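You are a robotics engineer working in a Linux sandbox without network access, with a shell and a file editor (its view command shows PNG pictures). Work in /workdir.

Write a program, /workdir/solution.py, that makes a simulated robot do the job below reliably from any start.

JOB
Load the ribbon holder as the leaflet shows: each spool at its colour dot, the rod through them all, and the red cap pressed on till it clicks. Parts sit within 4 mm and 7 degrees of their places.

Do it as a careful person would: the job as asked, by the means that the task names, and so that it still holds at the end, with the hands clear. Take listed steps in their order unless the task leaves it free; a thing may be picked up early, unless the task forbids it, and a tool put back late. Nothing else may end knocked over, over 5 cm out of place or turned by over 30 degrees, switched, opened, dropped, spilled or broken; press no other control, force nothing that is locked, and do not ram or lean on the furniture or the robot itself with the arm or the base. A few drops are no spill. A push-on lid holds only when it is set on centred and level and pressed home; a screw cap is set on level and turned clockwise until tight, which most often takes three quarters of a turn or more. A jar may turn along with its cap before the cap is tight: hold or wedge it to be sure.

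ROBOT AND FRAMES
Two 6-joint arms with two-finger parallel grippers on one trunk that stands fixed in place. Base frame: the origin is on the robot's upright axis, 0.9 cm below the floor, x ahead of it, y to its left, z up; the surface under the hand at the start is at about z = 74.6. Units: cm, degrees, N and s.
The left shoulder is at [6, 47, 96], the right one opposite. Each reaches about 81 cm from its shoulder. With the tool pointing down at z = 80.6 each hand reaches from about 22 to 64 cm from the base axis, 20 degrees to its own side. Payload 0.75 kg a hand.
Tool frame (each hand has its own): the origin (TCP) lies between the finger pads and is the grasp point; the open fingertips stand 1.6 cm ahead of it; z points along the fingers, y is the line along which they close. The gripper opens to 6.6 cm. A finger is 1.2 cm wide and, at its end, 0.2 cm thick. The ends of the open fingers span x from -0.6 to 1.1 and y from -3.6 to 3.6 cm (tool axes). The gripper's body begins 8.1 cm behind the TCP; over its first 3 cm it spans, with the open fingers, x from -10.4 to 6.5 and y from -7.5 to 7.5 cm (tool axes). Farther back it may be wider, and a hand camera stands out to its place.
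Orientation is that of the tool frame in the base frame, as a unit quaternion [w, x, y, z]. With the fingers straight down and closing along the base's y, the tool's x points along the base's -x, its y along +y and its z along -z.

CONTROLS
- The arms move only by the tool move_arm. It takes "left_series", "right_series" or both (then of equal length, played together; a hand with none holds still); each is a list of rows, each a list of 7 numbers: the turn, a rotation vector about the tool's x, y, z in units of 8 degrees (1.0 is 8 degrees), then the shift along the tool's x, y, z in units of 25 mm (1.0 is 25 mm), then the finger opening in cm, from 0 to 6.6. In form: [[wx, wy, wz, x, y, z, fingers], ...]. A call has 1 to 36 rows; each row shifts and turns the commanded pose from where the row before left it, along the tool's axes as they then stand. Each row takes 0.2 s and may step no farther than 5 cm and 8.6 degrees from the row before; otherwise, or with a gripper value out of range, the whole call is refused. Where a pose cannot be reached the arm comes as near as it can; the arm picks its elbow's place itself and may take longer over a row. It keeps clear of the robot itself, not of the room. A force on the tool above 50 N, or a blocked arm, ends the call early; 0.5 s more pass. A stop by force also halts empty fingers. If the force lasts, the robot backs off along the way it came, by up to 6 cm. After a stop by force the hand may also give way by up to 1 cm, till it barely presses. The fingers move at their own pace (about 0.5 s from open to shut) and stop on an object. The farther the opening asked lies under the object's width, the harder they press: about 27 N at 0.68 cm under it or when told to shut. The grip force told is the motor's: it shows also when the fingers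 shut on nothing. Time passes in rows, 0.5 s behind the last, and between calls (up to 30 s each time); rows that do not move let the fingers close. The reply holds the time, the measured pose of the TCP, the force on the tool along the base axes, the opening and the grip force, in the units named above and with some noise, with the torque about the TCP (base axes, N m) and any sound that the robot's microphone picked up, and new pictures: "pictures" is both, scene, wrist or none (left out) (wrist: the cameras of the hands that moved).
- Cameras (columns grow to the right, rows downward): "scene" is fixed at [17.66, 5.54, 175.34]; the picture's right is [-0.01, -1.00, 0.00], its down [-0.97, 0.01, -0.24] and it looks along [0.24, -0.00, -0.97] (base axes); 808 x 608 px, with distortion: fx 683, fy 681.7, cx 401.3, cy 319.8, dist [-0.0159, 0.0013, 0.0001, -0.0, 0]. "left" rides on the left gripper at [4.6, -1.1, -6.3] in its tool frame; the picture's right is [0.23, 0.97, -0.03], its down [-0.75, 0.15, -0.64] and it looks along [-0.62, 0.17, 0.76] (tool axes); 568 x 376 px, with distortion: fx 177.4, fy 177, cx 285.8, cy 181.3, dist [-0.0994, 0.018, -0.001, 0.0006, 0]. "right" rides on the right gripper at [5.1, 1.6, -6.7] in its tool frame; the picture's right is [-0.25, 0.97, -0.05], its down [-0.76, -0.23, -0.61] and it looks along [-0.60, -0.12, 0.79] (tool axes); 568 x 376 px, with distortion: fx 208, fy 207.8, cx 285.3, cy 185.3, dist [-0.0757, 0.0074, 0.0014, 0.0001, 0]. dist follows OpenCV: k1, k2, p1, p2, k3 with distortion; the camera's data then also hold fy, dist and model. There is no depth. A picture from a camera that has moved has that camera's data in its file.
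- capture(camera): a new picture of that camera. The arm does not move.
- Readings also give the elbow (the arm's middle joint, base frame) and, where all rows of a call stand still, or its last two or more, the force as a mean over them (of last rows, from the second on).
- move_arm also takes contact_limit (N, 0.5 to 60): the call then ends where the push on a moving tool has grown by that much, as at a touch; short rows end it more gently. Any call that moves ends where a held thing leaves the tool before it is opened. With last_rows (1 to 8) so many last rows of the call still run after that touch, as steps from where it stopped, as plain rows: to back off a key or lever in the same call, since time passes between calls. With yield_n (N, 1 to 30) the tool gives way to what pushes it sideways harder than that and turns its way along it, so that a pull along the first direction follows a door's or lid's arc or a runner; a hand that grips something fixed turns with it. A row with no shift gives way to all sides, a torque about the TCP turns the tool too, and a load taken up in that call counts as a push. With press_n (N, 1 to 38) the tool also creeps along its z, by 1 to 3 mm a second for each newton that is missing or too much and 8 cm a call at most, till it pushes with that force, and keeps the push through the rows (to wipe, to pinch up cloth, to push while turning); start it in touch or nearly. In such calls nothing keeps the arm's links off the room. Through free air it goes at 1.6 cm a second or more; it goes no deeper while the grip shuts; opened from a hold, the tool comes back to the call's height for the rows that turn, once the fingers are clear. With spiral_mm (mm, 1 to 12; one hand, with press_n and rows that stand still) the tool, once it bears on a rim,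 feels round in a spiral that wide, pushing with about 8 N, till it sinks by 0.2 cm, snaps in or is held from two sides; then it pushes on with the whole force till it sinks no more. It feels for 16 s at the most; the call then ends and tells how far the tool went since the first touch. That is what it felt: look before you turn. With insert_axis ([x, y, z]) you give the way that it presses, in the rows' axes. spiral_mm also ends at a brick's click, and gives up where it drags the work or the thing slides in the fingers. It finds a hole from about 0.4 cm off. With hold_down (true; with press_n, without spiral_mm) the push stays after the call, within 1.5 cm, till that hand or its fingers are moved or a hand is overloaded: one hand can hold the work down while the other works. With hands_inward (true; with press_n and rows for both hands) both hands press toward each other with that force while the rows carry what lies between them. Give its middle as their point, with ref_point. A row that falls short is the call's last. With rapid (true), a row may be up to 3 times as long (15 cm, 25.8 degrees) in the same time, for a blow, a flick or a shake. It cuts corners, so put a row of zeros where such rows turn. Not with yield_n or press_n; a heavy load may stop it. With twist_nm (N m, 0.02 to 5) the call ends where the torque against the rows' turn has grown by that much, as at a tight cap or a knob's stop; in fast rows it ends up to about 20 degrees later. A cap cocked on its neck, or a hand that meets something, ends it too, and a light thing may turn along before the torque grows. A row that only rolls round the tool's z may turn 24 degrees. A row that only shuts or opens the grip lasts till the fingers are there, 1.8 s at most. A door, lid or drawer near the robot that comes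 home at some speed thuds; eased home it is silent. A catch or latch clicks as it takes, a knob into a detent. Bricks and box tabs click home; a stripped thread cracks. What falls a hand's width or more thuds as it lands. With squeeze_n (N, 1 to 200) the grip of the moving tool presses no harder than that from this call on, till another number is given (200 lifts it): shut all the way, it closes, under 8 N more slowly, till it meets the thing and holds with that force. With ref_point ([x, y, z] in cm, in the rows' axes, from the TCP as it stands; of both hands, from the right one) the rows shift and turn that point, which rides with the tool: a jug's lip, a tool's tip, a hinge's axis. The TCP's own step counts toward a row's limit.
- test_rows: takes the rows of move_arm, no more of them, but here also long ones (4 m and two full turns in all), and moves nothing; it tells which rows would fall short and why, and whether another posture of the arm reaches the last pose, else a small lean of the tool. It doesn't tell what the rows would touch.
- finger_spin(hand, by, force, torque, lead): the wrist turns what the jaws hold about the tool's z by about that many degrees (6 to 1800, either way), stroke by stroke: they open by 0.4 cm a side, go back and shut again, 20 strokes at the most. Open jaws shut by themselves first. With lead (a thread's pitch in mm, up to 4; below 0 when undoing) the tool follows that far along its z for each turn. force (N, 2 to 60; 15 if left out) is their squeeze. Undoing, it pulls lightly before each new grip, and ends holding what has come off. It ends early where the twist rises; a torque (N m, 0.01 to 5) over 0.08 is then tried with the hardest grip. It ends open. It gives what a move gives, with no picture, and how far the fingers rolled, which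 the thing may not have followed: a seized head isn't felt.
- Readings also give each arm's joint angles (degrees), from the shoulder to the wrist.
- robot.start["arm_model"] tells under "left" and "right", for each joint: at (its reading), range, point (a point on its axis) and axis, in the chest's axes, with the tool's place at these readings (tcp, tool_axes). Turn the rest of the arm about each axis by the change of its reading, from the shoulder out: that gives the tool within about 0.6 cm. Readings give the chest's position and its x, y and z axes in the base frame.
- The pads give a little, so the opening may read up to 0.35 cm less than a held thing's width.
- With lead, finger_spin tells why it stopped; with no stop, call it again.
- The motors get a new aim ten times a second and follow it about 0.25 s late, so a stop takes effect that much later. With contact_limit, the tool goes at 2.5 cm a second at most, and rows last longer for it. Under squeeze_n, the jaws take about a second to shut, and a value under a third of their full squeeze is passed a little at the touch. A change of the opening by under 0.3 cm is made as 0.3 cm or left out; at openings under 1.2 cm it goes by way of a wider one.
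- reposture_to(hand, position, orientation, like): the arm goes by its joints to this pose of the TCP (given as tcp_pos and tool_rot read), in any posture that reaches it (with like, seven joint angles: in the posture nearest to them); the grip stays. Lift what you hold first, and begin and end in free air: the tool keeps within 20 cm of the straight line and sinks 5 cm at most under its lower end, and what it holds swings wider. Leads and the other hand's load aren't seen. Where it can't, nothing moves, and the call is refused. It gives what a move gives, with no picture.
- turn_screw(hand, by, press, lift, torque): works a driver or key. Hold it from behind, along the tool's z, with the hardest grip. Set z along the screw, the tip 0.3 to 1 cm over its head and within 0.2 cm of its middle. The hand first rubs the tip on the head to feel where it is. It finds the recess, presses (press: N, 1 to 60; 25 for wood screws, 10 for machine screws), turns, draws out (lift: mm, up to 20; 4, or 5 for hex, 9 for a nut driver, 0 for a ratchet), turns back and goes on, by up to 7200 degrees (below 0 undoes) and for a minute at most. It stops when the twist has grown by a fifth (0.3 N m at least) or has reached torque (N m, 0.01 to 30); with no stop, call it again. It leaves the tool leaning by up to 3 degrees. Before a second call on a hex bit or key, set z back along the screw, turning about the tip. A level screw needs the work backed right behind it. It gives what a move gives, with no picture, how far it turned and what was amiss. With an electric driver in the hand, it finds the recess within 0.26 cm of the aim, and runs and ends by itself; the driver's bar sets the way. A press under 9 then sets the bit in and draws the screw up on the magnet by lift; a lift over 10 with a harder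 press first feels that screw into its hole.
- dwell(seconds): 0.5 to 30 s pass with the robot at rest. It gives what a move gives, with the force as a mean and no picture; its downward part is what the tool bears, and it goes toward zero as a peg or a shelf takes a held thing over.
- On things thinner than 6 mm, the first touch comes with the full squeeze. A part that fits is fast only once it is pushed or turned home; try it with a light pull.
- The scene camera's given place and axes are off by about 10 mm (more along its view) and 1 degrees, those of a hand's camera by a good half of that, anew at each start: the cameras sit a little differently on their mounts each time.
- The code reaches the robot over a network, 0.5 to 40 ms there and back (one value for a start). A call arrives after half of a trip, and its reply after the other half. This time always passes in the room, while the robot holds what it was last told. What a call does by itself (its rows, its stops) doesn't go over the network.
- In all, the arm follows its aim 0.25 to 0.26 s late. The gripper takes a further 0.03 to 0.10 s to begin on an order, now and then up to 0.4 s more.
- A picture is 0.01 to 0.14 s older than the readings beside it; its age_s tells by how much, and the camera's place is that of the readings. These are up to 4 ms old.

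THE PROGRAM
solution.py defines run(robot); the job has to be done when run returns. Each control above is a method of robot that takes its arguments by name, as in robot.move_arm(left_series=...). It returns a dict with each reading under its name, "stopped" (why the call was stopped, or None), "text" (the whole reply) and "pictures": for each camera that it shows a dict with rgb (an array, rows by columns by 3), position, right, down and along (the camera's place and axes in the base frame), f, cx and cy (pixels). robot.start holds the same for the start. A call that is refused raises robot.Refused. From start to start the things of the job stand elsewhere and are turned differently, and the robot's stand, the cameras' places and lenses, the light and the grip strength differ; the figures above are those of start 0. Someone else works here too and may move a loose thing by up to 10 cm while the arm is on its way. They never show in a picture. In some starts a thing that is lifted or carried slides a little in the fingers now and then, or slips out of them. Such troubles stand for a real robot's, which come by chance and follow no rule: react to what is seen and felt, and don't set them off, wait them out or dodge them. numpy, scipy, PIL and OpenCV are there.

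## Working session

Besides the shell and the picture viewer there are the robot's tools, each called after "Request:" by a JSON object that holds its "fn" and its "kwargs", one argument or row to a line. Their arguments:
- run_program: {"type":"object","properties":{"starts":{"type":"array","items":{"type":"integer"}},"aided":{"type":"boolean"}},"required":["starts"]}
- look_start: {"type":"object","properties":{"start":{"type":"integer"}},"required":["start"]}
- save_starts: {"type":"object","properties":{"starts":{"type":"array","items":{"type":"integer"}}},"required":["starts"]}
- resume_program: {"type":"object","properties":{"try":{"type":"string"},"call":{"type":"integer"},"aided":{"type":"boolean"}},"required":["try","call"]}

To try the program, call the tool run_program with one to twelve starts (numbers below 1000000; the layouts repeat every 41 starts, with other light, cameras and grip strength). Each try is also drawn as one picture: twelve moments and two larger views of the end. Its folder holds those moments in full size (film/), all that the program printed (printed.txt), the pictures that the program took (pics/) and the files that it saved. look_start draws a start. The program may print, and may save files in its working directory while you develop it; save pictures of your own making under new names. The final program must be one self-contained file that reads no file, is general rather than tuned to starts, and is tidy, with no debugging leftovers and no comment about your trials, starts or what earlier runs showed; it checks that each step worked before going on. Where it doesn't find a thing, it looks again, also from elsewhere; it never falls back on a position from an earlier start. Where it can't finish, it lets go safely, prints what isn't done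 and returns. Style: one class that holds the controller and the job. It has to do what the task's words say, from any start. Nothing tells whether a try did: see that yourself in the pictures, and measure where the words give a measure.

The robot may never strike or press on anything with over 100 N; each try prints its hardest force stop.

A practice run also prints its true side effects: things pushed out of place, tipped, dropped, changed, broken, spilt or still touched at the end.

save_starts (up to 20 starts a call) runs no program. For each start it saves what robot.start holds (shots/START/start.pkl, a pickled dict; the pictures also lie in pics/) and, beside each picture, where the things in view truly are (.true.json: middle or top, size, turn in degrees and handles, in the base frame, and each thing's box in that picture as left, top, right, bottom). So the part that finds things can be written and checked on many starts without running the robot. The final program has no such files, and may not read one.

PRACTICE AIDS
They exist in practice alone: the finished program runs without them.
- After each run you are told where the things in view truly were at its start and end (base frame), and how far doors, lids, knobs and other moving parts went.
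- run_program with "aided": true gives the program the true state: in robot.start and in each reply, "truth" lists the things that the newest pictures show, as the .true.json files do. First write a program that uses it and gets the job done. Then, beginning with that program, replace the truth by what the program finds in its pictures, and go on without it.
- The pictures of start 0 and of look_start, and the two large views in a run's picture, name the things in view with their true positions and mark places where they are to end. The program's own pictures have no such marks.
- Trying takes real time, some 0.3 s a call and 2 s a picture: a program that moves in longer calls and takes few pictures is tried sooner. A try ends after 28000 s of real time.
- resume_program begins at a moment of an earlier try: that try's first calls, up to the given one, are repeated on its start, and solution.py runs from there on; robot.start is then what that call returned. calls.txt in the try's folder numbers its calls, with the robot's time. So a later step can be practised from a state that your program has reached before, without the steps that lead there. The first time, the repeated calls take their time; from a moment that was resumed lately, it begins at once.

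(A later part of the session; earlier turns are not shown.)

```bash
cd /workdir && cat dev/p5_ctrl.py dev/p6_look.py
```

```text
# ---------------------------------------------------------------- grips

def grip(place, heading, lean, width, between):
    """A way to hold a part: the tool's pose on it, with that place at `between` in the tool's frame."""
    return SimpleNamespace(pose=tool(place, heading, lean) @ shift(-np.array(between)), width=width)


def best_rating(*holds):
    """The best rating that one hand and grip has in all of these tables of holds."""
    return max((min(table[key][0] for table in holds) for key in set.intersection(*map(set, holds))), default=-1)


BETWEEN_PADS = np.array([0, 1, 0, 1, 0, 1])  # the turn and the shifts that shut fingers leave free
SPOOL_GRIPS = {hand: grip(-0.4 * side * X, 90 + 90 * side, -45, 2 * SPOOL_RADIUS, (0.3, 0, 0.6)) for hand, side in SIDE.items()}
KNOB_GRIP = grip(0 * X, 180, -35, 2 * KNOB_RADIUS, (0.45, 0, 0.85))
CAP_GRIP = grip(-0.1 * X, 0, -35, 2 * CAP_RADIUS, (0.45, 0, 0.85))
# Grips for laying a part elsewhere, and how it lies on the board with its middle at the origin.
MOVING_GRIPS = {
    HOLDER: [grip((way * PITCH / 2 * np.sign(lean - 1), 0, 1.6), 90 - 90 * way, lean, 2 * DIVIDER_SIDE, (0.4, 0, 1.35))
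             for way in (1, -1) for lean in (-35, -20, 0, 15)],
    ROD: [grip(4.6 * X, heading, lean, 2 * ROD_RADIUS, (0.4, 0, 1)) for heading in (0, 180) for lean in (-30, 0, 25)],
    CAP: [*(grip(0 * X, heading, 0, 2 * CAP_HALF, (0.35, 0, 0.75)) for heading in (90, -90)),
          *(grip(0 * X, heading, -45, 2 * CAP_RADIUS, (0.45, 0, 0.85)) for heading in (0, 180))],
    **dict.fromkeys(COLOURS, [grip(0.4 * way * X, 90 - 90 * way, lean, 2 * SPOOL_RADIUS, (0.3, 0, 0.6))
                              for way in (1, -1) for lean in (-45, -85, -120)])}
LYING = {HOLDER: np.eye(4), ROD: shift((KNOB_HALF - ROD_LENGTH / 2, 0, KNOB_RADIUS)) @ turn(2.4 * Y), CAP: shift(CAP_RADIUS * Z),
         **{colour: aimed(SPOOL_HALF * Z, Z, X) for colour in COLOURS}}

# ---------------------------------------------------------------- the job

# How far each joint's command leads its reading after a move down and after a move up its range.
JOINT_LAG = np.array([[-0.3, -1.2, -0.25, -0.6, -0.9, -0.5], [0.3, 0.15, 0.7, 0.6, 0.0, 0.5]])
TRUNK = box((-30, -62, 70), (17, 62, 83.5)).solids


class RibbonJob:
    def __init__(self, robot):
        self.robot = robot
        self.reply = robot.start
        self.heard = ''
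        self.casts = {camera: board_hue(picture['rgb']) for camera, picture in robot.start['pictures'].items()}
        self.arms = {hand: SimpleNamespace(command=self.reading(hand), aim=self.reading(hand), opening=OPEN, offset=np.zeros(6),
                                           lag=JOINT_LAG.copy(), way=np.full(6, 0.5), mount=None, load=None, grip=None, source=None)
                     for hand in SIDE}
        self.scale = np.ones(3)
        self.board = None
        self.leaflet = []
        self.order = ()
        self.shapes = {}
        self.poses = {}

    # ------------------------------------------------------------ motion

    def reading(self, hand):
        pose = shift(self.reply[hand + '_tcp_pos'])
        pose[:3, :3] = Rotation.from_quat(np.roll(self.reply[hand + '_tool_rot'], -1)).as_matrix()
        return pose

    def corrected(self, hand, reading):
        return pose_of_joints(hand, joints_of_pose(hand, reading) + self.arms[hand].offset)

    def pose(self, hand):
        return self.corrected(hand, self.reading(hand))

    def width(self, hand):
        return self.reply[hand + '_gripper_width']

    def rows(self, hand, poses):
        """Rows that take a hand through these poses; each joint is led by its lag in the way that it moves."""
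        arm, rows = self.arms[hand], []
        for pose in poses:
            joints = joints_of_pose(hand, pose)
            arm.way = np.clip(arm.way + (joints - joints_of_pose(hand, arm.aim)) / 0.05, 0, 1)
            command = pose_of_joints(hand, joints - arm.offset + arm.lag[0] + arm.way * (arm.lag[1] - arm.lag[0]))
            for between in line(arm.command, command, 4.5, 8.4):
                rows.append([*map(float, step_between(arm.command, between) / np.repeat([8, 2.5], 3)), float(arm.opening)])
                arm.command = between
            arm.aim = pose
        return rows

    def follow(self, paths, **options):
        """Moves the hands along their paths, together."""
        series = {hand + '_series': self.rows(hand, poses) for hand, poses in paths.items()}
        count = max(map(len, series.values()))
        for rows in series.values():
            rows += [[0.0] * 6 + rows[-1][6:]] * (count - len(rows))
        for first in range(0, count, 36):
            self.reply = self.robot.move_arm(**{name: rows[first:first + 36] for name, rows in series.items()}, **options)
            self.heard += self.reply['text']
            if self.reply['stopped']:
                for hand in paths:
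                    self.arms[hand].command, self.arms[hand].aim = self.reading(hand), self.pose(hand)
                raise RuntimeError(f'a move was stopped ({self.reply["stopped"]})')

    def slide(self, hand, goal, pace=1.0):
        self.follow({hand: line(self.arms[hand].aim, goal, pace, 5 * pace)})

    def learn_lag(self, hand, goal):
        """Adds to the joints' lags by how much they have missed a goal."""
        self.arms[hand].lag += np.clip(joints_of_pose(hand, goal) - joints_of_pose(hand, self.pose(hand)), -3, 3)

    def settle(self, hand, goal, back, tolerance=0.08, tries=3):
        """Brings a hand to a goal in free air, by runs from `back` that take up the friction of every joint."""
        joints = joints_of_pose(hand, goal)
        run = joints - joints_of_pose(hand, shift(back) @ goal)
        run += np.where(run < 0, -1, 1) * np.maximum([0.1, 0.1, 0.1, 0.3, 0.3, 0.5] - abs(run), 0)
        for _ in range(tries):
            self.follow({hand: [pose_of_joints(hand, joints - part * run) for part in (1, 1, 0.6, 0.3, 0.1, 0)]})
            self.learn_lag(hand, goal)
            if length(step_between(goal, self.pose(hand)) / np.repeat([12, 1], 3)) < tolerance:
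                break

    def open_to(self, hand, opening, pace=0.5):
        arm = self.arms[hand]
        openings = np.linspace(arm.opening, opening, int(np.clip(abs(opening - arm.opening) / pace, 1, 30)) + 1)
        self.reply = self.robot.move_arm(**{hand + '_series': [[0.0] * 6 + [float(w)] for w in [*openings[1:], opening]]})
        arm.opening = opening

    def hand_balls(self, hand, opening):
        """Balls (place in the tool's frame, radius) that stand for a hand, its camera and its load."""
        arm, half = self.arms[hand], opening / 2
        half_hand = np.array([[0.1, half + 0.15, 1.4, 0.2], [0.75, half + 0.15, 1.4, 0.2], [0.3, half + 0.4, 0, 0.6],
                              [0.2, half + 0.9, -1.8, 1.1], [0, half + 1.7, -4.5, 2], [2.3, 6.5, -9.2, 1.3], [-2.3, 6.5, -9.2, 1.3],
                              [0, 2.5, -11, 3.6], [-8.9, 1, -11.3, 2.1], [0, 0, -15, 4], [0, 0, -20, 4]])
        balls = [half_hand, half_hand * [1, -1, 1, 1], [*carry(arm.mount, -Z), 1.3]]
        if arm.load is not None:
            edges = self.shapes[arm.load].edges[::12]
            balls.append(np.c_[carry(arm.grip, edges[:, :3]), edges[:, 9]])
        return np.vstack(balls)

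    def clearance(self, hand, pose, solids, opening=OPEN):
        balls = self.hand_balls(hand, opening)
        return (distance(solids, carry(pose, balls[:, :3])) - balls[:, 3]).min()

    def solids(self, *without):
        """The trunk, the leaflet and the parts that were seen, but for those named and those in the hands."""
        without += tuple(arm.load for arm in self.arms.values())
        parts = [placed(self.shapes[name], pose) for name, pose in self.poses.items() if name not in without]
        return sum(parts, TRUNK + self.leaflet)

    def lifted(self, hand, pose):
        """The pose moved up until the hand clears all parts, and toward the robot until it clears the leaflet."""
        if self.board is None:
            return pose
        balls = self.hand_balls(hand, OPEN)
        pose = shift(max(0, self.board[2, 3] + 8.5 - (carry(pose, balls[:, :3])[:, 2] - balls[:, 3]).min()) * Z) @ pose
        pose = shift(-1.2 * max(0, 2 - self.clearance(hand, pose, self.leaflet)) * self.board[:3, 1]) @ pose
        while self.clearance(hand, pose, TRUNK) < 2:
            pose = shift(Z) @ pose
        return pose

    def route(self, hand, goal):
        start = self.arms[hand].aim
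        first, last = (joints_of_pose(hand, self.lifted(hand, pose)) for pose in (start, goal))
        count = int(length((last - first) / [3.5, 3.5, 4.5, 9, 7, 9])) + 1
        across = [self.lifted(hand, pose_of_joints(hand, joints)) for joints in np.linspace(first, last, count + 1)]
        return line(start, across[0], 2.5, 8) + across[1:] + line(across[-1], goal, 2, 8)

    def travel(self, hand, goal):
        self.park(*(other for other in SIDE if other != hand))
        self.follow({hand: self.route(hand, goal)})
        self.learn_lag(hand, goal)

    def park(self, *hands):
        """Takes those of these hands that are empty out of the way."""
        goals = {hand: tool((32, 42 * SIDE[hand], 103), 45 * SIDE[hand], 0) for hand in hands if self.arms[hand].load is None}
        paths = {hand: self.route(hand, goal) for hand, goal in goals.items() if length(step_between(goal, self.arms[hand].aim)) > 1}
        if paths:
            self.follow(paths)

    # ------------------------------------------------------------ looking

    def look(self, hand):
        arm = self.arms[hand]
        self.reply = self.robot.move_arm(**{hand + '_series': [[0.0] * 6 + [float(arm.opening)]]}, pictures='wrist')
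        view = make_view(self.reply['pictures'][hand], self.pose(hand) @ arm.mount, self.casts[hand])
        view.hand, view.reading = hand, self.reading(hand)
        view.blinds = sum((placed(finger_shape(self.width(side)), self.pose(side)) for side in SIDE), [])
        return view

    def overview(self):
        picture = self.robot.capture(camera='scene')['pictures']['scene']
        return make_view(picture, camera_pose(picture), self.casts['scene'])

    def viewpoint(self, hand, place, reach, heading, lean=-30, roll=0):
        """A pose, as near to these angles as the arm allows, that shows a place above the fingertips."""
        camera = self.arms[hand].mount[:3, 3]
        spot = camera + reach * turn(-20 * Y)[:3, 2] - 0.1 * reach * camera[1] * Y
        solids = self.solids()
        for change in sorted(grid((8, 3, 2), 1) * [15, 10, 12], key=lambda change: length(change * [0.5, 1, 1])):
            pose = tool(place, *(change + [heading, lean, roll])) @ shift(-spot)
            if angle(pose[:3, 2], -Z) < 62 and leeway(hand, pose) > 6 and self.clearance(hand, pose, solids) > 2.5:
                return pose
        return None

    def look_at(self, hand, place, reach, *angles):
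        pose = self.viewpoint(hand, place, reach, *(angles or [90 * SIDE[hand]]))
        if pose is None:
            return None
        self.arms[hand].opening = OPEN
        self.travel(hand, pose)
        return self.look(hand)

    def middle(self, name, pose=None):
        inside = (ROD_LENGTH / 2 - KNOB_HALF) * X * (name == ROD)
        return carry(self.poses[name] if pose is None else pose, inside * self.scale)

    def screens(self, name):
        """The other parts, which may hide this one."""
        poses = {**self.poses, **{arm.load: self.pose(hand) @ arm.grip for hand, arm in self.arms.items() if arm.load is not None}}
        return sum((placed(self.shapes[other], pose) for other, pose in poses.items() if other != name), [])

    def dots_shown(self, view, holder):
        """How much more the view shows the dots than bare wood, where they would be at this pose of the holder."""
        points = carry(holder, np.array([dot_place(slot) for slot in range(5)]) * self.scale)
        pixels = project(view, points)
        seen = in_sight(view, points + 0.1 * Z, placed(self.shapes[HOLDER], holder))
        return (likeness(view, np.array(self.order), pixels) - likeness(view, WOOD, pixels)) @ seen

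    def spot(self, view, name):
        """First guesses at a part's pose from anywhere in a view."""
        floor, form = self.board[2, 3], self.shapes[name]
        if name == HOLDER:
            return [max((pose, pose @ turn(180 * Z)), key=lambda pose: self.dots_shown(view, pose))
                    for pose in spot_holder(view, form, [floor])]
        if name == ROD:
            return spot_rod(view, form, floor + 1.6)
        if name == CAP:
            return spot_drum(view, form, floor + 1.4)
        return spot_ring(view, name, floor + SPOOL_HALF) or spot_drum(view, form, floor + SPOOL_RADIUS)

    def measure(self, view, name, guess, slack=0.6):
        """Fits a part that lies near a guess, and notes its pose.  Tells whether it is there."""
        form, solids = self.shapes[name], self.screens(name)
        spread = {HOLDER: [0.5, 0.5, 5, 1, 1, 0.3], ROD: [0.01, 2, 5, 1, 1, 1]}.get(name, [0.01, 6, 6, 1, 1, 1])
        start, _ = search(view, form, guess, grid((slack, slack, min(slack, 0.6)), slack / 6), solids)
        found = fit([view], form, guess, np.array(spread), solids, start=start)
        if found.share < 0.55 or found.count < (50 if name == HOLDER else 25):
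            return False
        self.poses[name] = found.pose
        return True

    def confirm(self, hand, name, slack):
        """A part's pose as a hand sees it now; it has to be near where it was."""
        if not self.measure(self.look(hand), name, self.poses[name], slack):
            raise RuntimeError(f'the {title(name)} is not where it was')
        return self.poses[name]

    def see(self, view, name):
        """Notes a part's pose if it is anywhere in a view.  Where a part lies, the leaflet is not."""
        if not (name in self.poses and self.measure(view, name, self.poses[name])
                or any(self.measure(view, name, guess) for guess in self.spot(view, name))):
            return False
        for planes, _ in self.leaflet:
            gaps = planes @ self.poses[name][:, 3]
            planes[gaps.argmax(), 3] += max(0, SPOOL_RADIUS + 1.6 - gaps.max())
        return True

    def find(self, name):
        """Looks for a part: where it was last, where the scene camera shows it, then all over the table.  Gives the view."""
        def places():
            if name in self.poses:
                yield self.middle(name), 20
            self.park(*SIDE)
            for guess in self.spot(self.overview(), name):
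                yield self.middle(name, guess), 22
            for x, y in product((0, -20, -40, 20, 40), (-6, 12)):
                yield carry(self.board, (x, y, 0)), 28

        for place, reach in places():
            place[2] = self.board[2, 3] + 2
            views = (self.look_at(hand, place, reach) for hand in sorted(SIDE, key=lambda hand: length(place - shoulder(hand))))
            view = next(filter(None, views), None)
            if view and self.see(view, name):
                return view
        self.poses.pop(name, None)
        raise RuntimeError(f'the {title(name)} is nowhere to be seen')
```

```bash
cd /workdir && cat dev/p7_calib.py dev/p8_grip.py
```

```text
    # ------------------------------------------------------------ calibration

    def find_camera(self, hand):
        """Finds where a hand's camera sits from where it sees the fingertips."""
        picture = self.reply['pictures'][hand]
        view = make_view(picture, inverse(self.reading(hand)) @ camera_pose(picture), self.casts[hand])
        fingers = shape([finger_shape(self.width(hand)).edges])
        start, _ = search(view, fingers, np.eye(4), grid((1.9, 1.3, 1.9), 0.16))
        found = fit([view], fingers, np.eye(4), np.repeat([0.2, 1], 3), reaches=(5, 3, 2), start=start)
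        self.arms[hand].mount = inverse(found.pose) @ view.pose
        return found.share > 0.75

    def rough_holder(self, view, guess):
        """Notes in a view where it shows the holder, whose size is not known yet.  Tells whether it does."""
        start, _ = search(view, self.shapes[HOLDER], guess, grid((3, 3, 1.8), 0.3))
        found = fit([view], self.shapes[HOLDER], guess, np.array([3, 3, 5, 2, 2, 3, 0.04]), (), (12, 8, 8, 5, 5, 3, 2), start)
        view.stretch = length(found.pose[:3, 0])
        view.holder = found.pose @ np.diag([1 / view.stretch, 1, 1, 1])
        return found.share > 0.7 and found.count > 120

    def first_sight(self):
        """Finds the holder, and with it the table's height, from well above the table."""
        for (x, y), hand in product(((38, 24), (38, 12), (34, 34), (28, 20)), ('right', 'left')):
            self.travel(hand, tool((x, y * SIDE[hand], 101), 100 * SIDE[hand], -38))
            view = self.look(hand)
            if any(self.rough_holder(view, guess) for guess in spot_holder(view, self.shapes[HOLDER], np.arange(64, 87, 1.5))):
                self.poses[HOLDER] = shift(view.holder[:3, 3]) @ turn(bearing(view.holder[:3, 0]) * Z)
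                return view
        raise RuntimeError('the holder is nowhere to be seen')

    def adjust(self, views):
        """Finds the joints' offsets, the holder's pose and its size that best explain these views of it.

        A view that disagrees with the others counts for little.  Gives the size, as a factor on the shape's.
        """
        guess = self.poses[HOLDER]
        seen = [(view.hand, joints_of_pose(view.hand, view.reading), inverse(view.holder) @ view.pose) for view in views]

        def unpack(values):
            return dict(zip(SIDE, values[:12].reshape(2, 6))), stepped(guess, np.r_[0, 0, values[12:16]]), 1 + values[16] / 50

        def misses(values):
            offsets, holder, size = unpack(values)
            errors = []
            for hand, joints, camera in seen:
                camera = holder @ shift((size - 1) * camera[:3, 3]) @ camera
                error = step_between(camera, pose_of_joints(hand, joints + offsets[hand]) @ self.arms[hand].mount)
                error /= np.repeat([0.4, 0.15], 3)
                errors.append(error / (1 + (length(error) / 5) ** 2) ** 0.25)
            return np.concatenate([*errors, values[:12] / np.tile([1, 1, 1, 2, 2, 2], 2), values[12:16] / 10, values[16:] / 2])

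        offsets, self.poses[HOLDER], size = unpack(least_squares(misses, np.zeros(17), ftol=1e-4, max_nfev=20).x)
        for hand, arm in self.arms.items():
            arm.aim = pose_of_joints(hand, joints_of_pose(hand, arm.aim) + offsets[hand] - arm.offset)
            arm.offset = offsets[hand]
        for view in views:
            change = self.corrected(view.hand, view.reading) @ self.arms[view.hand].mount @ inverse(view.pose)
            view.pose, view.holder, view.blinds = change @ view.pose, change @ view.holder, placed(SimpleNamespace(solids=view.blinds), change)
        return size

    def find_board(self, views):
        """The board's pose: x along it to the robot's right, y toward the leaflet."""
        holder = self.poses[HOLDER]
        plans = np.array([plan_view(view, holder[2, 3]) for view in views])
        blue = (plans == BOARD).sum(0) > 0.5 * (plans == WHITE).sum(0)
        patch = patches(cleaned(blue, 2, 1.5), plans[0])[0]
        self.board = shift(patch.place + holder[2, 3] * Z) @ turn((patch.heading % 180 - 180) * Z)
        self.leaflet = placed(LEAFLET, self.board)

    def read_dots(self, views):
        """The dots' colours from the knob's end, and the half turn, if any, that puts them on the holder's -y."""
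        spots = np.array([dot_place(slot) for slot in range(5)])[:, None] + grid((0.2, 0.2, 0), 0.2)
        choices = []
        for half_turn in (np.eye(4), turn(180 * Z)):
            votes = np.zeros((len(HUES), 5))
            for view in views:
                points = carry(view.holder @ half_turn, spots * self.scale)
                seen = in_sight(view, points + 0.1 * Z, placed(self.shapes[HOLDER], view.holder))
                votes += [(likeness(view, paint, project(view, points)) * seen).sum(1) for paint in range(len(HUES))]
            votes = np.log(votes / votes.sum(0) + 1e-6)
            choices += [(votes[order, range(5)].sum(), order, half_turn) for order in permutations(COLOURS)]
        return max(choices, key=lambda choice: choice[0])[1:]

    def set_scale(self, scale):
        self.scale = scale
        forms = {HOLDER: holder_shape(self.order), ROD: ROD_SHAPE, CAP: CAP_SHAPE, **{c: spool_shape(c) for c in COLOURS}}
        self.shapes = {name: scaled(form, scale) for name, form in forms.items()}

    def circle_holder(self):
        """Views of the holder from many sides, by both hands, that agree on where it stands."""
        self.park(*SIDE)
        overview = self.overview()
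        views = [self.first_sight()]
        self.find_board([overview, *views])
        stations = [(27, 90, -35, 0), (21, 130, -45, 0), (19, 90, -50, 0), (20, 80, -20, 12), (21, 30, -25, 0), (23, -20, 5, 0), (24, -60, 20, 0)]
        for hand, (reach, heading, lean, roll) in [*product(('right', 'left'), stations), ('right', (22, 90, -35, 0))]:
            view = self.look_at(hand, self.middle(HOLDER) + 2 * Z, reach, heading * SIDE[hand], lean, roll * SIDE[hand])
            if view and self.rough_holder(view, self.poses[HOLDER]):
                views.append(view)
                self.adjust(views)
        places = np.array([view.holder[:2, 3] for view in views])
        agree = length(places - np.median(places, 0)) < 0.8
        views = list(compress(views, agree))
        if any(sum(view.hand == hand for view in views) < 5 for hand in SIDE) or views[-1].hand != 'right':
            raise RuntimeError('the views of the holder disagree')
        self.find_board([overview, *views])
        return views

    def survey(self):
        """Calibrates both arms on the holder, reads its dots and finds the other parts."""
        for hand in SIDE:
            self.find_camera(hand)
        self.set_scale(np.ones(3))
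        views = self.circle_holder()
        self.set_scale(np.array([np.median([view.stretch for view in views]), 1, 1]))
        self.order, half_turn = self.read_dots(views)
        self.set_scale(self.scale)
        self.poses[HOLDER] = self.poses[HOLDER] @ half_turn
        for view in views:
            view.holder = fit([view], self.shapes[HOLDER], view.holder @ half_turn, np.repeat([3, 2], 3), reaches=(3, 2)).pose
        self.set_scale(self.scale * self.adjust(views))
        for name in [*COLOURS, ROD, CAP]:
            if not any(self.see(view, name) for view in views[::-2]):
                self.find(name)

    # ------------------------------------------------------------ picking up and putting down

    def holds(self, name, pose, hands, grips):
        """For each hand and grip that can hold a part at a pose: a rating, and the tool's pose at the best turn round the part."""
        if name != HOLDER:
            pose = aimed(pose[:3, 3], pose[:3, 0], Z if abs(pose[2, 0]) < 0.95 else X)
        solids, found = self.solids(name), {}
        for hand, (index, way), spin in product(hands, enumerate(grips), range(0, 1 if name == HOLDER else 360, 10)):
            hold = pose @ turn(spin * X) @ way.pose
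            if angle(hold[:3, 2], -Z) > 50 or abs(hold[2, 1]) > 0.19:
                continue
            path = [hold @ shift(-back * Z) for back in (0, 3, 6)]
            ease = min(leeway(hand, step) for step in [*path, shift(8 * Z) @ hold])
            if ease > 1:
                room = min(self.clearance(hand, step, solids, min(way.width + 1.6, OPEN)) for step in path)
                rating = min(ease / 8, room + 0.3, 1) + min(ease, 30) / 60 + min(room, 2) / 4 - 4 * abs(hold[2, 1]) - 1 - hold[2, 2]
                if room > -0.3 and rating > found.get((hand, index), [-np.inf])[0]:
                    found[hand, index] = rating, hold
        return found

    def pick(self, hand, name, way, hold):
        """Takes a part by a grip, at about the given pose of the tool, looking twice on the way."""
        arm, width = self.arms[hand], way.width * self.scale[1]
        self.poses[name], arm.opening = hold @ inverse(way.pose), OPEN
        self.travel(hand, hold @ shift(-6 * Z))
        hold = self.confirm(hand, name, 1.5) @ way.pose
        self.slide(hand, hold @ shift(-4.5 * Z))
        self.settle(hand, hold @ shift(-3 * Z), -1.5 * hold[:3, 2], 0.15)
        hold = self.confirm(hand, name, 0.4) @ way.pose
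        arm.opening = min(width + 1.6, OPEN)
        self.slide(hand, hold, 0.5)
        self.open_to(hand, max(width - 1.2, 0), 0.4)
        if not width - 0.5 < self.width(hand) < width + 0.3:
            raise RuntimeError(f'the fingers did not get the {title(name)}')
        miss = step_between(self.pose(hand), hold) * BETWEEN_PADS
        arm.load, arm.grip, arm.source = name, stepped(np.eye(4), miss) @ inverse(way.pose), hold

    def release(self, hand):
        """Opens the fingers and draws them back."""
        arm = self.arms[hand]
        if arm.load is not None:
            self.poses[arm.load] = self.pose(hand) @ arm.grip
        arm.load = None
        self.open_to(hand, min(self.width(hand) + 1.6, OPEN), 0.31)
        self.slide(hand, shift(3 * Z) @ arm.aim @ shift(-2 * Z))

    def put_down(self, hand, hold):
        self.slide(hand, shift(3 * Z) @ self.arms[hand].aim)
        self.travel(hand, shift(2 * Z) @ hold)
        self.slide(hand, shift(-0.25 * Z) @ hold, 0.4)
        self.release(hand)

    def in_way(self, name, pose):
        """The other parts that lie too near for a part to be laid at a pose."""
        points = carry(pose, self.shapes[name].edges[::3, :3])
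        return [other for other in self.poses if other != name and length(self.middle(other) - self.middle(name, pose)) < 20
                and distance(placed(self.shapes[other], self.poses[other]), points).min() < 1.6]

    def places(self, name, headings):
        """Poses in which a part can lie on the board, clear of the rests of rod and cap; the nearest first."""
        poses = []
        for place, heading in product(grid((24, 12, 0), 1.5), headings):
            pose = shift(carry(self.board, place)) @ turn(heading * Z) @ LYING[name]
            points = carry(inverse(self.board) @ pose, self.shapes[name].edges[::5, :3])
            if abs(points[:, 1]).max() < 15 and distance(RESTS.solids, points).min() > 1:
                poses.append(pose)
        return sorted(poses, key=lambda pose: length(self.middle(name, pose) - self.middle(name)))

    def relocate(self, name, goals, worth):
        """Moves a part to the first of some poses that is free, well in reach and of good worth, or else to the best."""
        grips, best, move = MOVING_GRIPS[name], -1, None
        here = self.holds(name, self.poses[name], SIDE, grips)
        for goal in goals:
            if best >= min(best_rating(here), 1.1):
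                break
            value = -1 if self.in_way(name, goal) else worth(goal)
            there = self.holds(name, goal, SIDE, grips) if value > best else {}
            for key in sorted(here.keys() & there.keys()):
                rating = min(value, here[key][0], there[key][0])
                if rating > best:
                    best, move = rating, (*key, here[key][1], there[key][1])
        if move is None:
            raise RuntimeError(f'the {title(name)} is out of reach')
        hand, index, start, end = move
        self.pick(hand, name, grips[index], start)
        self.put_down(hand, end)

    def fetch(self, name, hands, grips):
        """Takes a part by one of the grips, in one of the hands; if they can't get at it, it is laid where they can."""
        def rating(pose):
            return best_rating(self.holds(name, pose, hands, grips))

        self.find(name)
        if rating(self.poses[name]) < 0:
            self.relocate(name, self.places(name, [-90]), rating)
        holds = self.holds(name, self.poses[name], hands, grips)
        if not holds:
            raise RuntimeError(f'the {title(name)} cannot be gripped')
        hand, index = max(holds, key=lambda key: holds[key][0])
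        self.pick(hand, name, grips[index], holds[hand, index][1])
        return hand
```

```bash
cd /workdir && cat dev/p9_job.py dev/wrap.py dev/dbg.py dev/build.sh
```

```text
    # ------------------------------------------------------------ the holder

    def on_holder(self, x, z=HOLE_Z):
        return self.poses[HOLDER] @ shift(np.array([x, 0, z]) * self.scale)

    def work_rating(self, holder):
        """How well the hands can work along the holder's axis at this pose: 0 is barely, and over 1 each reaches every slot."""
        stations = [('left', -27, KNOB_GRIP), ('left', -18, KNOB_GRIP), ('left', -7, KNOB_GRIP), ('right', 7, CAP_GRIP),
                    ('right', 13, CAP_GRIP), *((hand, slot * PITCH * SIDE[hand], SPOOL_GRIPS[hand]) for slot in (0, 2) for hand in SIDE)]
        poses = [(hand, holder @ shift((x, 0, HOLE_Z)) @ way.pose) for hand, x, way in stations]
        ratings = [min(leeway(hand, pose) / 12, self.clearance(hand, pose, TRUNK + self.leaflet) / 3, 1) for hand, pose in poses]
        return min(ratings[:-2]) + min(ratings[-2:]) / 2

    def set_holder(self):
        """Moves the holder toward where both hands can work on it, with the knob's end to the left.  Tells whether it had to."""
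        now, grips = self.work_rating(self.poses[HOLDER]), MOVING_GRIPS[HOLDER]
        if now > 1.15:
            return False
        goal = max(self.places(HOLDER, [-90]), key=lambda pose: self.work_rating(pose) - 0.3 * len(self.in_way(HOLDER, pose)))
        if now > self.work_rating(goal) - 0.3:
            return False
        for name in self.in_way(HOLDER, goal):
            self.find(name)
            self.relocate(name, self.places(name, [-90]), lambda pose: length(self.middle(name, pose) - goal[:3, 3]) - 13)
        last = self.holds(HOLDER, goal, SIDE, grips)
        if best_rating(self.holds(HOLDER, self.poses[HOLDER], SIDE, grips), last) > 0.5:
            self.relocate(HOLDER, [goal], lambda pose: np.inf)
        else:
            self.relocate(HOLDER, self.places(HOLDER, range(-180, 180, 30))[:1500],
                          lambda pose: max(best_rating(self.holds(HOLDER, pose, SIDE, grips), last), -angle(pose[:3, 0], -Y) / 200))
        return True

    # ------------------------------------------------------------ the spools

    def seat(self, colour):
        return self.on_holder((self.order.index(colour) - 2) * PITCH, SEAT_Z)

    def seat_rolls(self, colour):
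        """The hands that reach a spool's seat, each with the least turn round the holder's axis that it needs."""
        return {hand: roll for hand, roll in product(SIDE, (16, 8, 0))
                if leeway(hand, self.seat(colour) @ turn(roll * X) @ SPOOL_GRIPS[hand].pose) > 2}

    def gauge(self, hand, least=0.0):
        """Measures how a part lies in a hand, unless it has moved by less than `least`.  Gives the view."""
        arm, view = self.arms[hand], self.look(hand)
        form, guess = self.shapes[arm.load], self.pose(hand) @ arm.grip
        start, _ = search(view, form, guess, grid((0.8, 0, 0.8), 0.05) @ self.pose(hand)[:3, :3].T)
        found = fit([view], form, guess, np.array([0.01, 6, 2, 0.5, 0.1, 0.5]), start=start)
        if found.share > 0.6 and length(step_between(guess, found.pose) / np.repeat([20, 1], 3)) > least:
            arm.grip = inverse(self.pose(hand)) @ found.pose
        return view

    def seat_spool(self, colour):
        rolls = self.seat_rolls(colour)
        hand = self.fetch(colour, rolls, list(SPOOL_GRIPS.values()))
        arm, off_wall = self.arms[hand], {0: 0.15, 4: -0.15}.get(self.order.index(colour), 0)
        arm.grip = aimed(arm.grip[:3, 3], arm.grip[:3, 0] * np.sign(arm.grip[2, 0]) * SIDE[hand], X - Z) @ turn(-rolls[hand] * X)

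        def over_seat(*place):
            return self.seat(colour) @ shift(place) @ inverse(arm.grip)

        def check():
            if not self.measure(self.gauge(hand, 0.2), HOLDER, self.poses[HOLDER]):
                raise RuntimeError('the holder is not where it was')

        self.travel(hand, over_seat(0, -9, 7))
        self.gauge(hand)
        self.travel(hand, over_seat(0, 0, 6))
        check()
        for nudge in (0, 0.1, -0.1):
            self.settle(hand, over_seat(off_wall, 0, 5), Z, 0.05)
            self.slide(hand, over_seat(off_wall, 0, 1.8), 0.4)
            self.learn_lag(hand, arm.aim)
            check()
            self.follow({hand: [over_seat(nudge, 0, up) for up in np.linspace(1.5, 0, 8)]})
            if self.pose(hand)[2, 3] - arm.aim[2, 3] < 0.4:
                return self.release(hand)
            self.slide(hand, over_seat(off_wall, 0, 6))
        raise RuntimeError(f'the {title(colour)} does not go into its slot')

    # ------------------------------------------------------------ the rod

    def rod_at(self, depth):
        """The rod's pose in line with the holes, with its tip this far past the first wall's outer face."""
        return self.on_holder(depth - WALL_OUT - ROD_LENGTH + KNOB_HALF)

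    def rod_depth(self):
        return step_between(self.rod_at(0), self.pose('left') @ self.arms['left'].grip)[3] / self.scale[0]

    def sight_rod(self):
        """Measures with the right hand's camera, from above and from the side, how the held rod lies to the holder."""
        views, holders = [], []
        for angles in ((45, 30), (-90, -45)):
            view = self.look_at('right', self.on_holder(-WALL_OUT)[:3, 3], 19, *angles)
            if not view or not self.measure(view, HOLDER, self.poses[HOLDER]):
                raise RuntimeError('the holder is not where it was')
            views.append(view)
            holders.append(self.poses[HOLDER])
        views[0].pose = holders[1] @ inverse(holders[0]) @ views[0].pose
        arm = self.arms['left']
        found = fit(views, self.shapes[ROD], self.pose('left') @ arm.grip, np.array([0.01, 4, 2, 0.4, 0.3, 0.3]), self.screens(ROD), (16, 12, 8, 5, 3, 2))
        if found.share < 0.6:
            raise RuntimeError('the rod is not seen in the hand')
        arm.grip = inverse(self.pose('left')) @ aimed(found.pose[:3, 3], found.pose[:3, 0])

    def insert_rod(self):
        left, right = self.arms.values()
        self.fetch(ROD, ['left'], [KNOB_GRIP])
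        self.slide('left', shift(3 * Z) @ left.aim)
        self.travel('left', self.rod_at(-5) @ inverse(left.grip))
        self.settle('left', self.rod_at(-3) @ inverse(left.grip), -self.poses[HOLDER][:3, 0])
        self.sight_rod()
        self.settle('left', self.rod_at(-0.7) @ inverse(left.grip), -self.poses[HOLDER][:3, 0], 0.06)
        backstop = self.on_holder(WALL_OUT + 0.1, 2.7) @ tool(0 * X, 0, -35) @ shift((-0.9, 0, -FINGERTIP))
        right.opening = 3
        self.travel('right', shift(2 * self.poses[HOLDER][:3, 0]) @ backstop)
        self.slide('right', backstop, 0.4)
        for depth in np.linspace(1, ROD_LENGTH - 2 * KNOB_HALF + 0.8, 12):
            self.slide('left', self.rod_at(depth) @ inverse(left.grip), 0.35)
            self.learn_lag('left', self.rod_at(self.rod_depth()) @ inverse(left.grip))
            if depth - self.rod_depth() > 1.2:
                break
        self.look('right')
        self.look('left')
        self.slide('left', self.rod_at(self.rod_depth()) @ inverse(left.grip))
        self.release('left')
        self.release('right')

    def run(self):
        self.survey()
        for _ in range(4):
            self.find(HOLDER)
            if not self.set_holder():
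                break
        for slot in (2, 1, 3, 0, 4):
            for _ in range(3):
                try:
                    self.find(HOLDER)
                    self.seat_spool(self.order[slot])
                    break
                except RuntimeError as trouble:
                    print('TROUBLE', trouble)
                    for hand in SIDE:
                        self.release(hand)
        self.find(HOLDER)
        self.insert_rod()
        self.find(HOLDER)
        self.find(CAP)
        self.park(*SIDE)


def run(robot):
    RibbonJob(robot).run()
"""Development wrapper: logs calls, truth and fits."""
from dbg import *
import time,traceback,inspect
def tpose(t,sc):
    c=np.array(t['centre'],float);n=t['name']
    if 'holder' in n: return c-[0,0,2.983*sc[1]]
    return c
def tname(n): return {'holder':'ribbon holder','rod':'ribbon rod','cap':'rod end cap'}.get(n) or COLOURS[n]+' ribbon spool'
class Spy:
    def __init__(s,r): s.r=r;s.start=r.start;s.Refused=r.Refused;s.n=0;s.log=[('start',{},r.start)];s.truth={t['name']:t for t in r.start.get('truth',[])}
    def note(s,d):
        for t in d.get('truth') or []:
            o=s.truth.get(t['name']);s.truth[t['name']]=t
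            if o and (length(np.subtract(o['centre'],t['centre']))>.35 or abs(o['tilt']-t['tilt'])>3): print(f'      ~[{s.n}]',t['name'],o['centre'],'->',t['centre'],'yaw',t['yaw'],'tilt',t['tilt'])
    def __getattr__(s,name):
        def f(**k):
            d=getattr(s.r,name)(**k);s.n+=1;s.log.append((name,k,d));s.note(d)
            ex={x:d[x] for x in d if x not in s.start and 'mean' not in x and 'allow' not in x and x!='taken'}
            if ex or d['stopped']: print(f'  [{s.n}] !!',d['stopped'],ex)
            return d
        return f
def brief(x):
    if isinstance(x,np.ndarray): return str(x[:3,3]) if x.shape==(4,4) else str(x) if x.size<8 else '..'
    if isinstance(x,(SimpleNamespace,list,dict)) or callable(x): return '.'
    if isinstance(x,tuple): return '('+','.join(map(brief,x))+')'
    if isinstance(x,float): return f'{x:.2f}'
    return str(x)
QUIET={'reading','corrected','pose','width','rows','follow','learn_lag','hand_balls','clearance','solids','lifted','route','viewpoint','middle','on_holder','work_rating','seat','spool_grip','set_scale','spot','see','park','look','holds','in_way','places','screens','dots_shown','rod_at','rod_depth','seat_rolls','overview','confirm','rough_holder'}
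SAVE={'insert_rod','fit_cap','press_cap','set_holder','seat_spool'}
def go(robot,main=None,quiet=(),state=None):
    spy=Spy(robot);spy.start.setdefault('pictures',{});J=RibbonJob(spy);os.makedirs('dbg',exist_ok=True);cnt=[0];fit0=job.fit;t0=time.time();depth=[0]
    keys=[k for k in J.__dict__ if k not in('robot','reply')]
    if state: J.__dict__.update(pickle.load(open(state,'rb')));J.set_scale(J.scale)
    def fit(views,form,guess,spread,solids=(),*a,**k):
        r=fit0(views,form,guess,spread,solids,*a,**k);cnt[0]+=1
        name=next((n for n,f in J.shapes.items() if f is form),'x');txt=f'{cnt[0]} c{spy.n} {title(name)} {r.count} {r.share:.2f}'
        t=spy.truth.get(tname(name)) if name!='x' else None;e=''
        if t: e=f"err {J.middle(name,r.pose)-tpose(t,J.scale)} true yaw {t['yaw']} tilt {t['tilt']}"
        ax=r.pose[:3,0]
        print('  '*depth[0]+'fit',txt,'at',r.pose[:3,3],f'ax {bearing(ax):.1f}/{90-angle(ax,Z):.1f}','d',step_between(guess,r.pose),e)
        cv2.imwrite(f'dbg/{cnt[0]:03d}.jpg',np.hstack([draw(v,[(form,r.pose)],solids,size=(568//len(views),376),text=txt) for v in views]))
        return r
    job.fit=fit
    def wrap(n,f):
        def g(*a,**k):
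            if n in SAVE: pickle.dump({k:J.__dict__[k] for k in keys},open(f'state_{spy.n}.pkl','wb'))
            leaf=n in('slide','settle','travel','open_to')
            head='  '*depth[0]+f'[{spy.n}] {n}('+','.join(map(brief,a))+')'
            if not leaf and n!='measure': print(head)
            depth[0]+=1
            try: r=f(*a,**k)
            except RuntimeError as e:
                if not hasattr(e,'told'): e.told=1;print('RAISED',e,'in',n)
                raise
            finally: depth[0]-=1
            if n=='open_to': print(head,'->',J.width(a[0]))
            elif leaf: p=J.pose(a[0]);print(head,f'..{spy.n} miss',p[:3,3]-a[1][:3,3],step_between(a[1],p)[:3],'F',J.reply[a[0]+'_wrist_force'])
            elif n=='adjust': print('  '*depth[0]+'  ',r,J.arms['left'].offset,J.arms['right'].offset,J.poses['holder'][:3,3])
            elif r is not None and n not in('measure','look_at','rough_holder'): print('  '*depth[0]+f'{n} ->',brief(r))
            if n=='survey':
                b=spy.truth.get('blue project board');print('scale',np.round(J.scale,4).tolist(),'order',[COLOURS[c] for c in J.order],'board',J.board[:3,3],bearing(J.board[:3,0]),b and (b['size'][0]/70/1.0175,b['size'][1]/32/.992,b['centre'],b['yaw'],b['foot_top_z']))
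            return r
        return g
    for n,f in inspect.getmembers(J,inspect.ismethod):
        if n not in QUIET and n not in quiet and not n.startswith('_'): setattr(J,n,wrap(n,f))
    try: (main or (lambda J:J.run()))(J)
    except Exception: traceback.print_exc(file=sys.stdout)
    print('calls',spy.n,'real',round(time.time()-t0),'cpu',round(time.process_time()),'sim',J.reply['time_s'])
    if type(robot).__name__!='Replay': pickle.dump(spy.log,open('log.pkl','wb'))
import sys,json,pickle,os
sys.path.insert(0,'/workdir/dev')
from job import *
import job
np.set_printoptions(precision=2,suppress=True,linewidth=200)
def campose(c):
    T=shift(c['position']);T[:3,:3]=Rotation.from_matrix(np.array([c['right'],c['down'],c['along']]).T).as_matrix();return T
def readpose(d,h):
    q=d[h+'_tool_rot'];T=shift(d[h+'_tcp_pos']);T[:3,:3]=Rotation.from_quat(list(q[1:])+[q[0]]).as_matrix();return T
def start(st): return pickle.load(open(f'/workdir/shots/{st}/start.pkl','rb'))
def truth(st):
    T={}
    for h in('left','right','scene'):
        for t in json.load(open(f'/workdir/shots/{st}/pics/000_{h}.true.json'))['things']: T[t['name']]=t
    return T
def draw(view,items,solids=(),size=(440,300),k=None,text='',gam=.8,centre=None):
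    """items: [(form,pose)]"""
    O=[outline(view,f,p,solids) for f,p in items];U=np.vstack([o[1] for o in O]+[np.empty((0,2))])
    H,W=view.brightness.shape
    if len(U)==0: U=np.array([[0,0],[W,H]])
    c=(U.min(0)+U.max(0))/2 if centre is None else np.array(centre,float)
    if k is None: k=min(6,(np.array(size)/(U.max(0)-U.min(0)+24)).min())
    o=c-np.array(size)/2/k
    im=cv2.warpAffine((255*view.light[:,:,::-1]**(gam/2.2)).astype(np.uint8),np.array([[k,0,-k*o[0]],[0,k,-k*o[1]]]),size,flags=cv2.INTER_CUBIC)
    for pts,px,ac,pa,ki in O:
        if not len(px): continue
        off,ok=find_edges(view,px,ac,pa,ki,2)
        for u,f,g in zip(px,off,ok): cv2.circle(im,tuple(np.rint((u-o)*k).astype(int).tolist()),1,(0,255,0) if g and abs(f)<1 else (0,0,255),-1)
    cv2.putText(im,text,(3,13),0,.45,(0,0,0),3);cv2.putText(im,text,(3,13),0,.45,(0,255,255),1)
    return im
def sheet(ims,cols=4,path='/workdir/tmp/v.png'):
    ims=list(ims)
    while len(ims)%cols: ims.append(ims[0]*0)
    cv2.imwrite(path,np.vstack([np.hstack(ims[i:i+cols]) for i in range(0,len(ims),cols)]))
#!/bin/sh
cd /workdir/dev && cat p[0-9]_*.py > job.py
```

```bash
cd /workdir && grep -n "RAISED\|TROUBLE" runs/007_*/printed.txt; cat tmp/md.py; cat dev/fake.py
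```

```text
runs/007_start0/printed.txt:142:RAISED a move was stopped (stopped in row 1 (right hand): the held thing left the tool; the commanded pose is now the measured one) in travel
runs/007_start13/printed.txt:311:RAISED the holder is not where it was in seat_spool
runs/007_start13/printed.txt:312:TROUBLE the holder is not where it was
runs/007_start13/printed.txt:368:RAISED the holder is not where it was in seat_spool
runs/007_start13/printed.txt:369:TROUBLE the holder is not where it was
runs/007_start13/printed.txt:400:RAISED the red spool is not where it was in pick
runs/007_start13/printed.txt:401:TROUBLE the red spool is not where it was
runs/007_start14/printed.txt:286:RAISED the green spool is not where it was in pick
runs/007_start14/printed.txt:287:TROUBLE the green spool is not where it was
runs/007_start14/printed.txt:363:RAISED the green spool does not go into its slot in seat_spool
runs/007_start14/printed.txt:364:TROUBLE the green spool does not go into its slot
runs/007_start14/printed.txt:445:RAISED the green spool does not go into its slot in seat_spool
runs/007_start14/printed.txt:446:TROUBLE the green spool does not go into its slot
runs/007_start14/printed.txt:531:RAISED the holder is not where it was in seat_spool
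runs/007_start14/printed.txt:532:TROUBLE the holder is not where it was
runs/007_start14/printed.txt:585:RAISED the holder is not where it was in seat_spool
runs/007_start14/printed.txt:586:TROUBLE the holder is not where it was
runs/007_start14/printed.txt:635:RAISED the holder is not where it was in seat_spool
runs/007_start14/printed.txt:636:TROUBLE the holder is not where it was
runs/007_start19/printed.txt:280:RAISED the green spool does not go into its slot in seat_spool
runs/007_start19/printed.txt:281:TROUBLE the green spool does not go into its slot
runs/007_start27/printed.txt:213:RAISED the blue spool is not where it was in pick
runs/007_start27/printed.txt:214:TROUBLE the blue spool is not where it was
runs/007_start27/printed.txt:351:RAISED the holder is not where it was in seat_spool
runs/007_start27/printed.txt:352:TROUBLE the holder is not where it was
runs/007_start27/printed.txt:413:RAISED the red spool is nowhere to be seen in find
runs/007_start27/printed.txt:414:TROUBLE the red spool is nowhere to be seen
runs/007_start27/printed.txt:459:RAISED the red spool is nowhere to be seen in find
runs/007_start27/printed.txt:460:TROUBLE the red spool is nowhere to be seen
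runs/007_start27/printed.txt:539:RAISED the green spool does not go into its slot in seat_spool
runs/007_start27/printed.txt:540:TROUBLE the green spool does not go into its slot
runs/007_start7/printed.txt:342:RAISED a move was stopped (stopped in row 3 (left hand): the force on the tool passed its limit at 50 N (the readings are from after the stop); the commanded pose is now the measured one) in seat_spool
runs/007_start7/printed.txt:343:TROUBLE a move was stopped (stopped in row 3 (left hand): the force on the tool passed its limit at 50 N (the readings are from after the stop); the commanded pose is now the measured one)
import sys,cv2,numpy as np
# usage: md.py run cols ids...   (ids: number -> dbg/NNN.jpg, else pics/<id>.png)
d='runs/'+sys.argv[1];cols=int(sys.argv[2]);ims=[]
for n in sys.argv[3:]:
    im=cv2.imread(f'{d}/dbg/{int(n):03d}.jpg' if n.isdigit() else f'{d}/pics/{n}.png');im=cv2.resize(im,(568,376))
    if not n.isdigit(): cv2.putText(im,n,(5,15),0,.5,(0,255,255),1)
    ims.append(im)
while len(ims)%cols: ims.append(ims[0]*0)
cv2.imwrite('tmp/v.png',np.vstack([np.hstack(ims[i:i+cols]) for i in range(0,len(ims),cols)]))
from dbg import *
class R: pass
def world(st):
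    r=R();r.start=start(st);J=RibbonJob(r);T=truth(st)
    for h in SIDE: J.arms[h].mount=inverse(J.reading(h))@camera_pose(r.start['pictures'][h])
    b=T['blue project board'];sx=b['size'][0]/70/1.0175;sr=b['size'][1]/32/.992
    J.order=(0,1,2,3,4);J.set_scale(np.array([sx,sr,sr]))
    H=T['ribbon holder'];z=H['foot_top_z'][0]
    J.board=shift([*b['centre'][:2],z])@turn(b['yaw']*Z)
    J.poses['holder']=shift([*H['centre'][:2],z])@turn(H['yaw']*Z)
    for c,n in COLOURS.items():
        t=T.get(n+' ribbon spool')
        if t: J.poses[c]=aimed(np.array(t['centre']),Z,X)
    t=T.get('ribbon rod')
    if t: J.poses['rod']=shift(t['centre'])@turn((t['yaw']-90)*Z)@shift((KNOB_HALF-ROD_LENGTH/2)*sx*X)
    else: J.poses['rod']=J.board@shift([-16.8*sx,-10.2*sr,2.1])@shift((KNOB_HALF-ROD_LENGTH/2)*sx*X)
    t=T.get('rod end cap')
    if t: J.poses['cap']=shift(t['centre'])@turn((t['yaw']-90)*Z)
    else: J.poses['cap']=J.board@shift([8.1*sx,-10.75*sr,1.62])
    J.leaflet=placed(LEAFLET,J.board)
    for n in J.poses:
        pl=J.leaflet[0][0];g=pl@J.poses[n][:,3];pl[g.argmax(),3]+=max(0,4.2-g.max())
    return J
```

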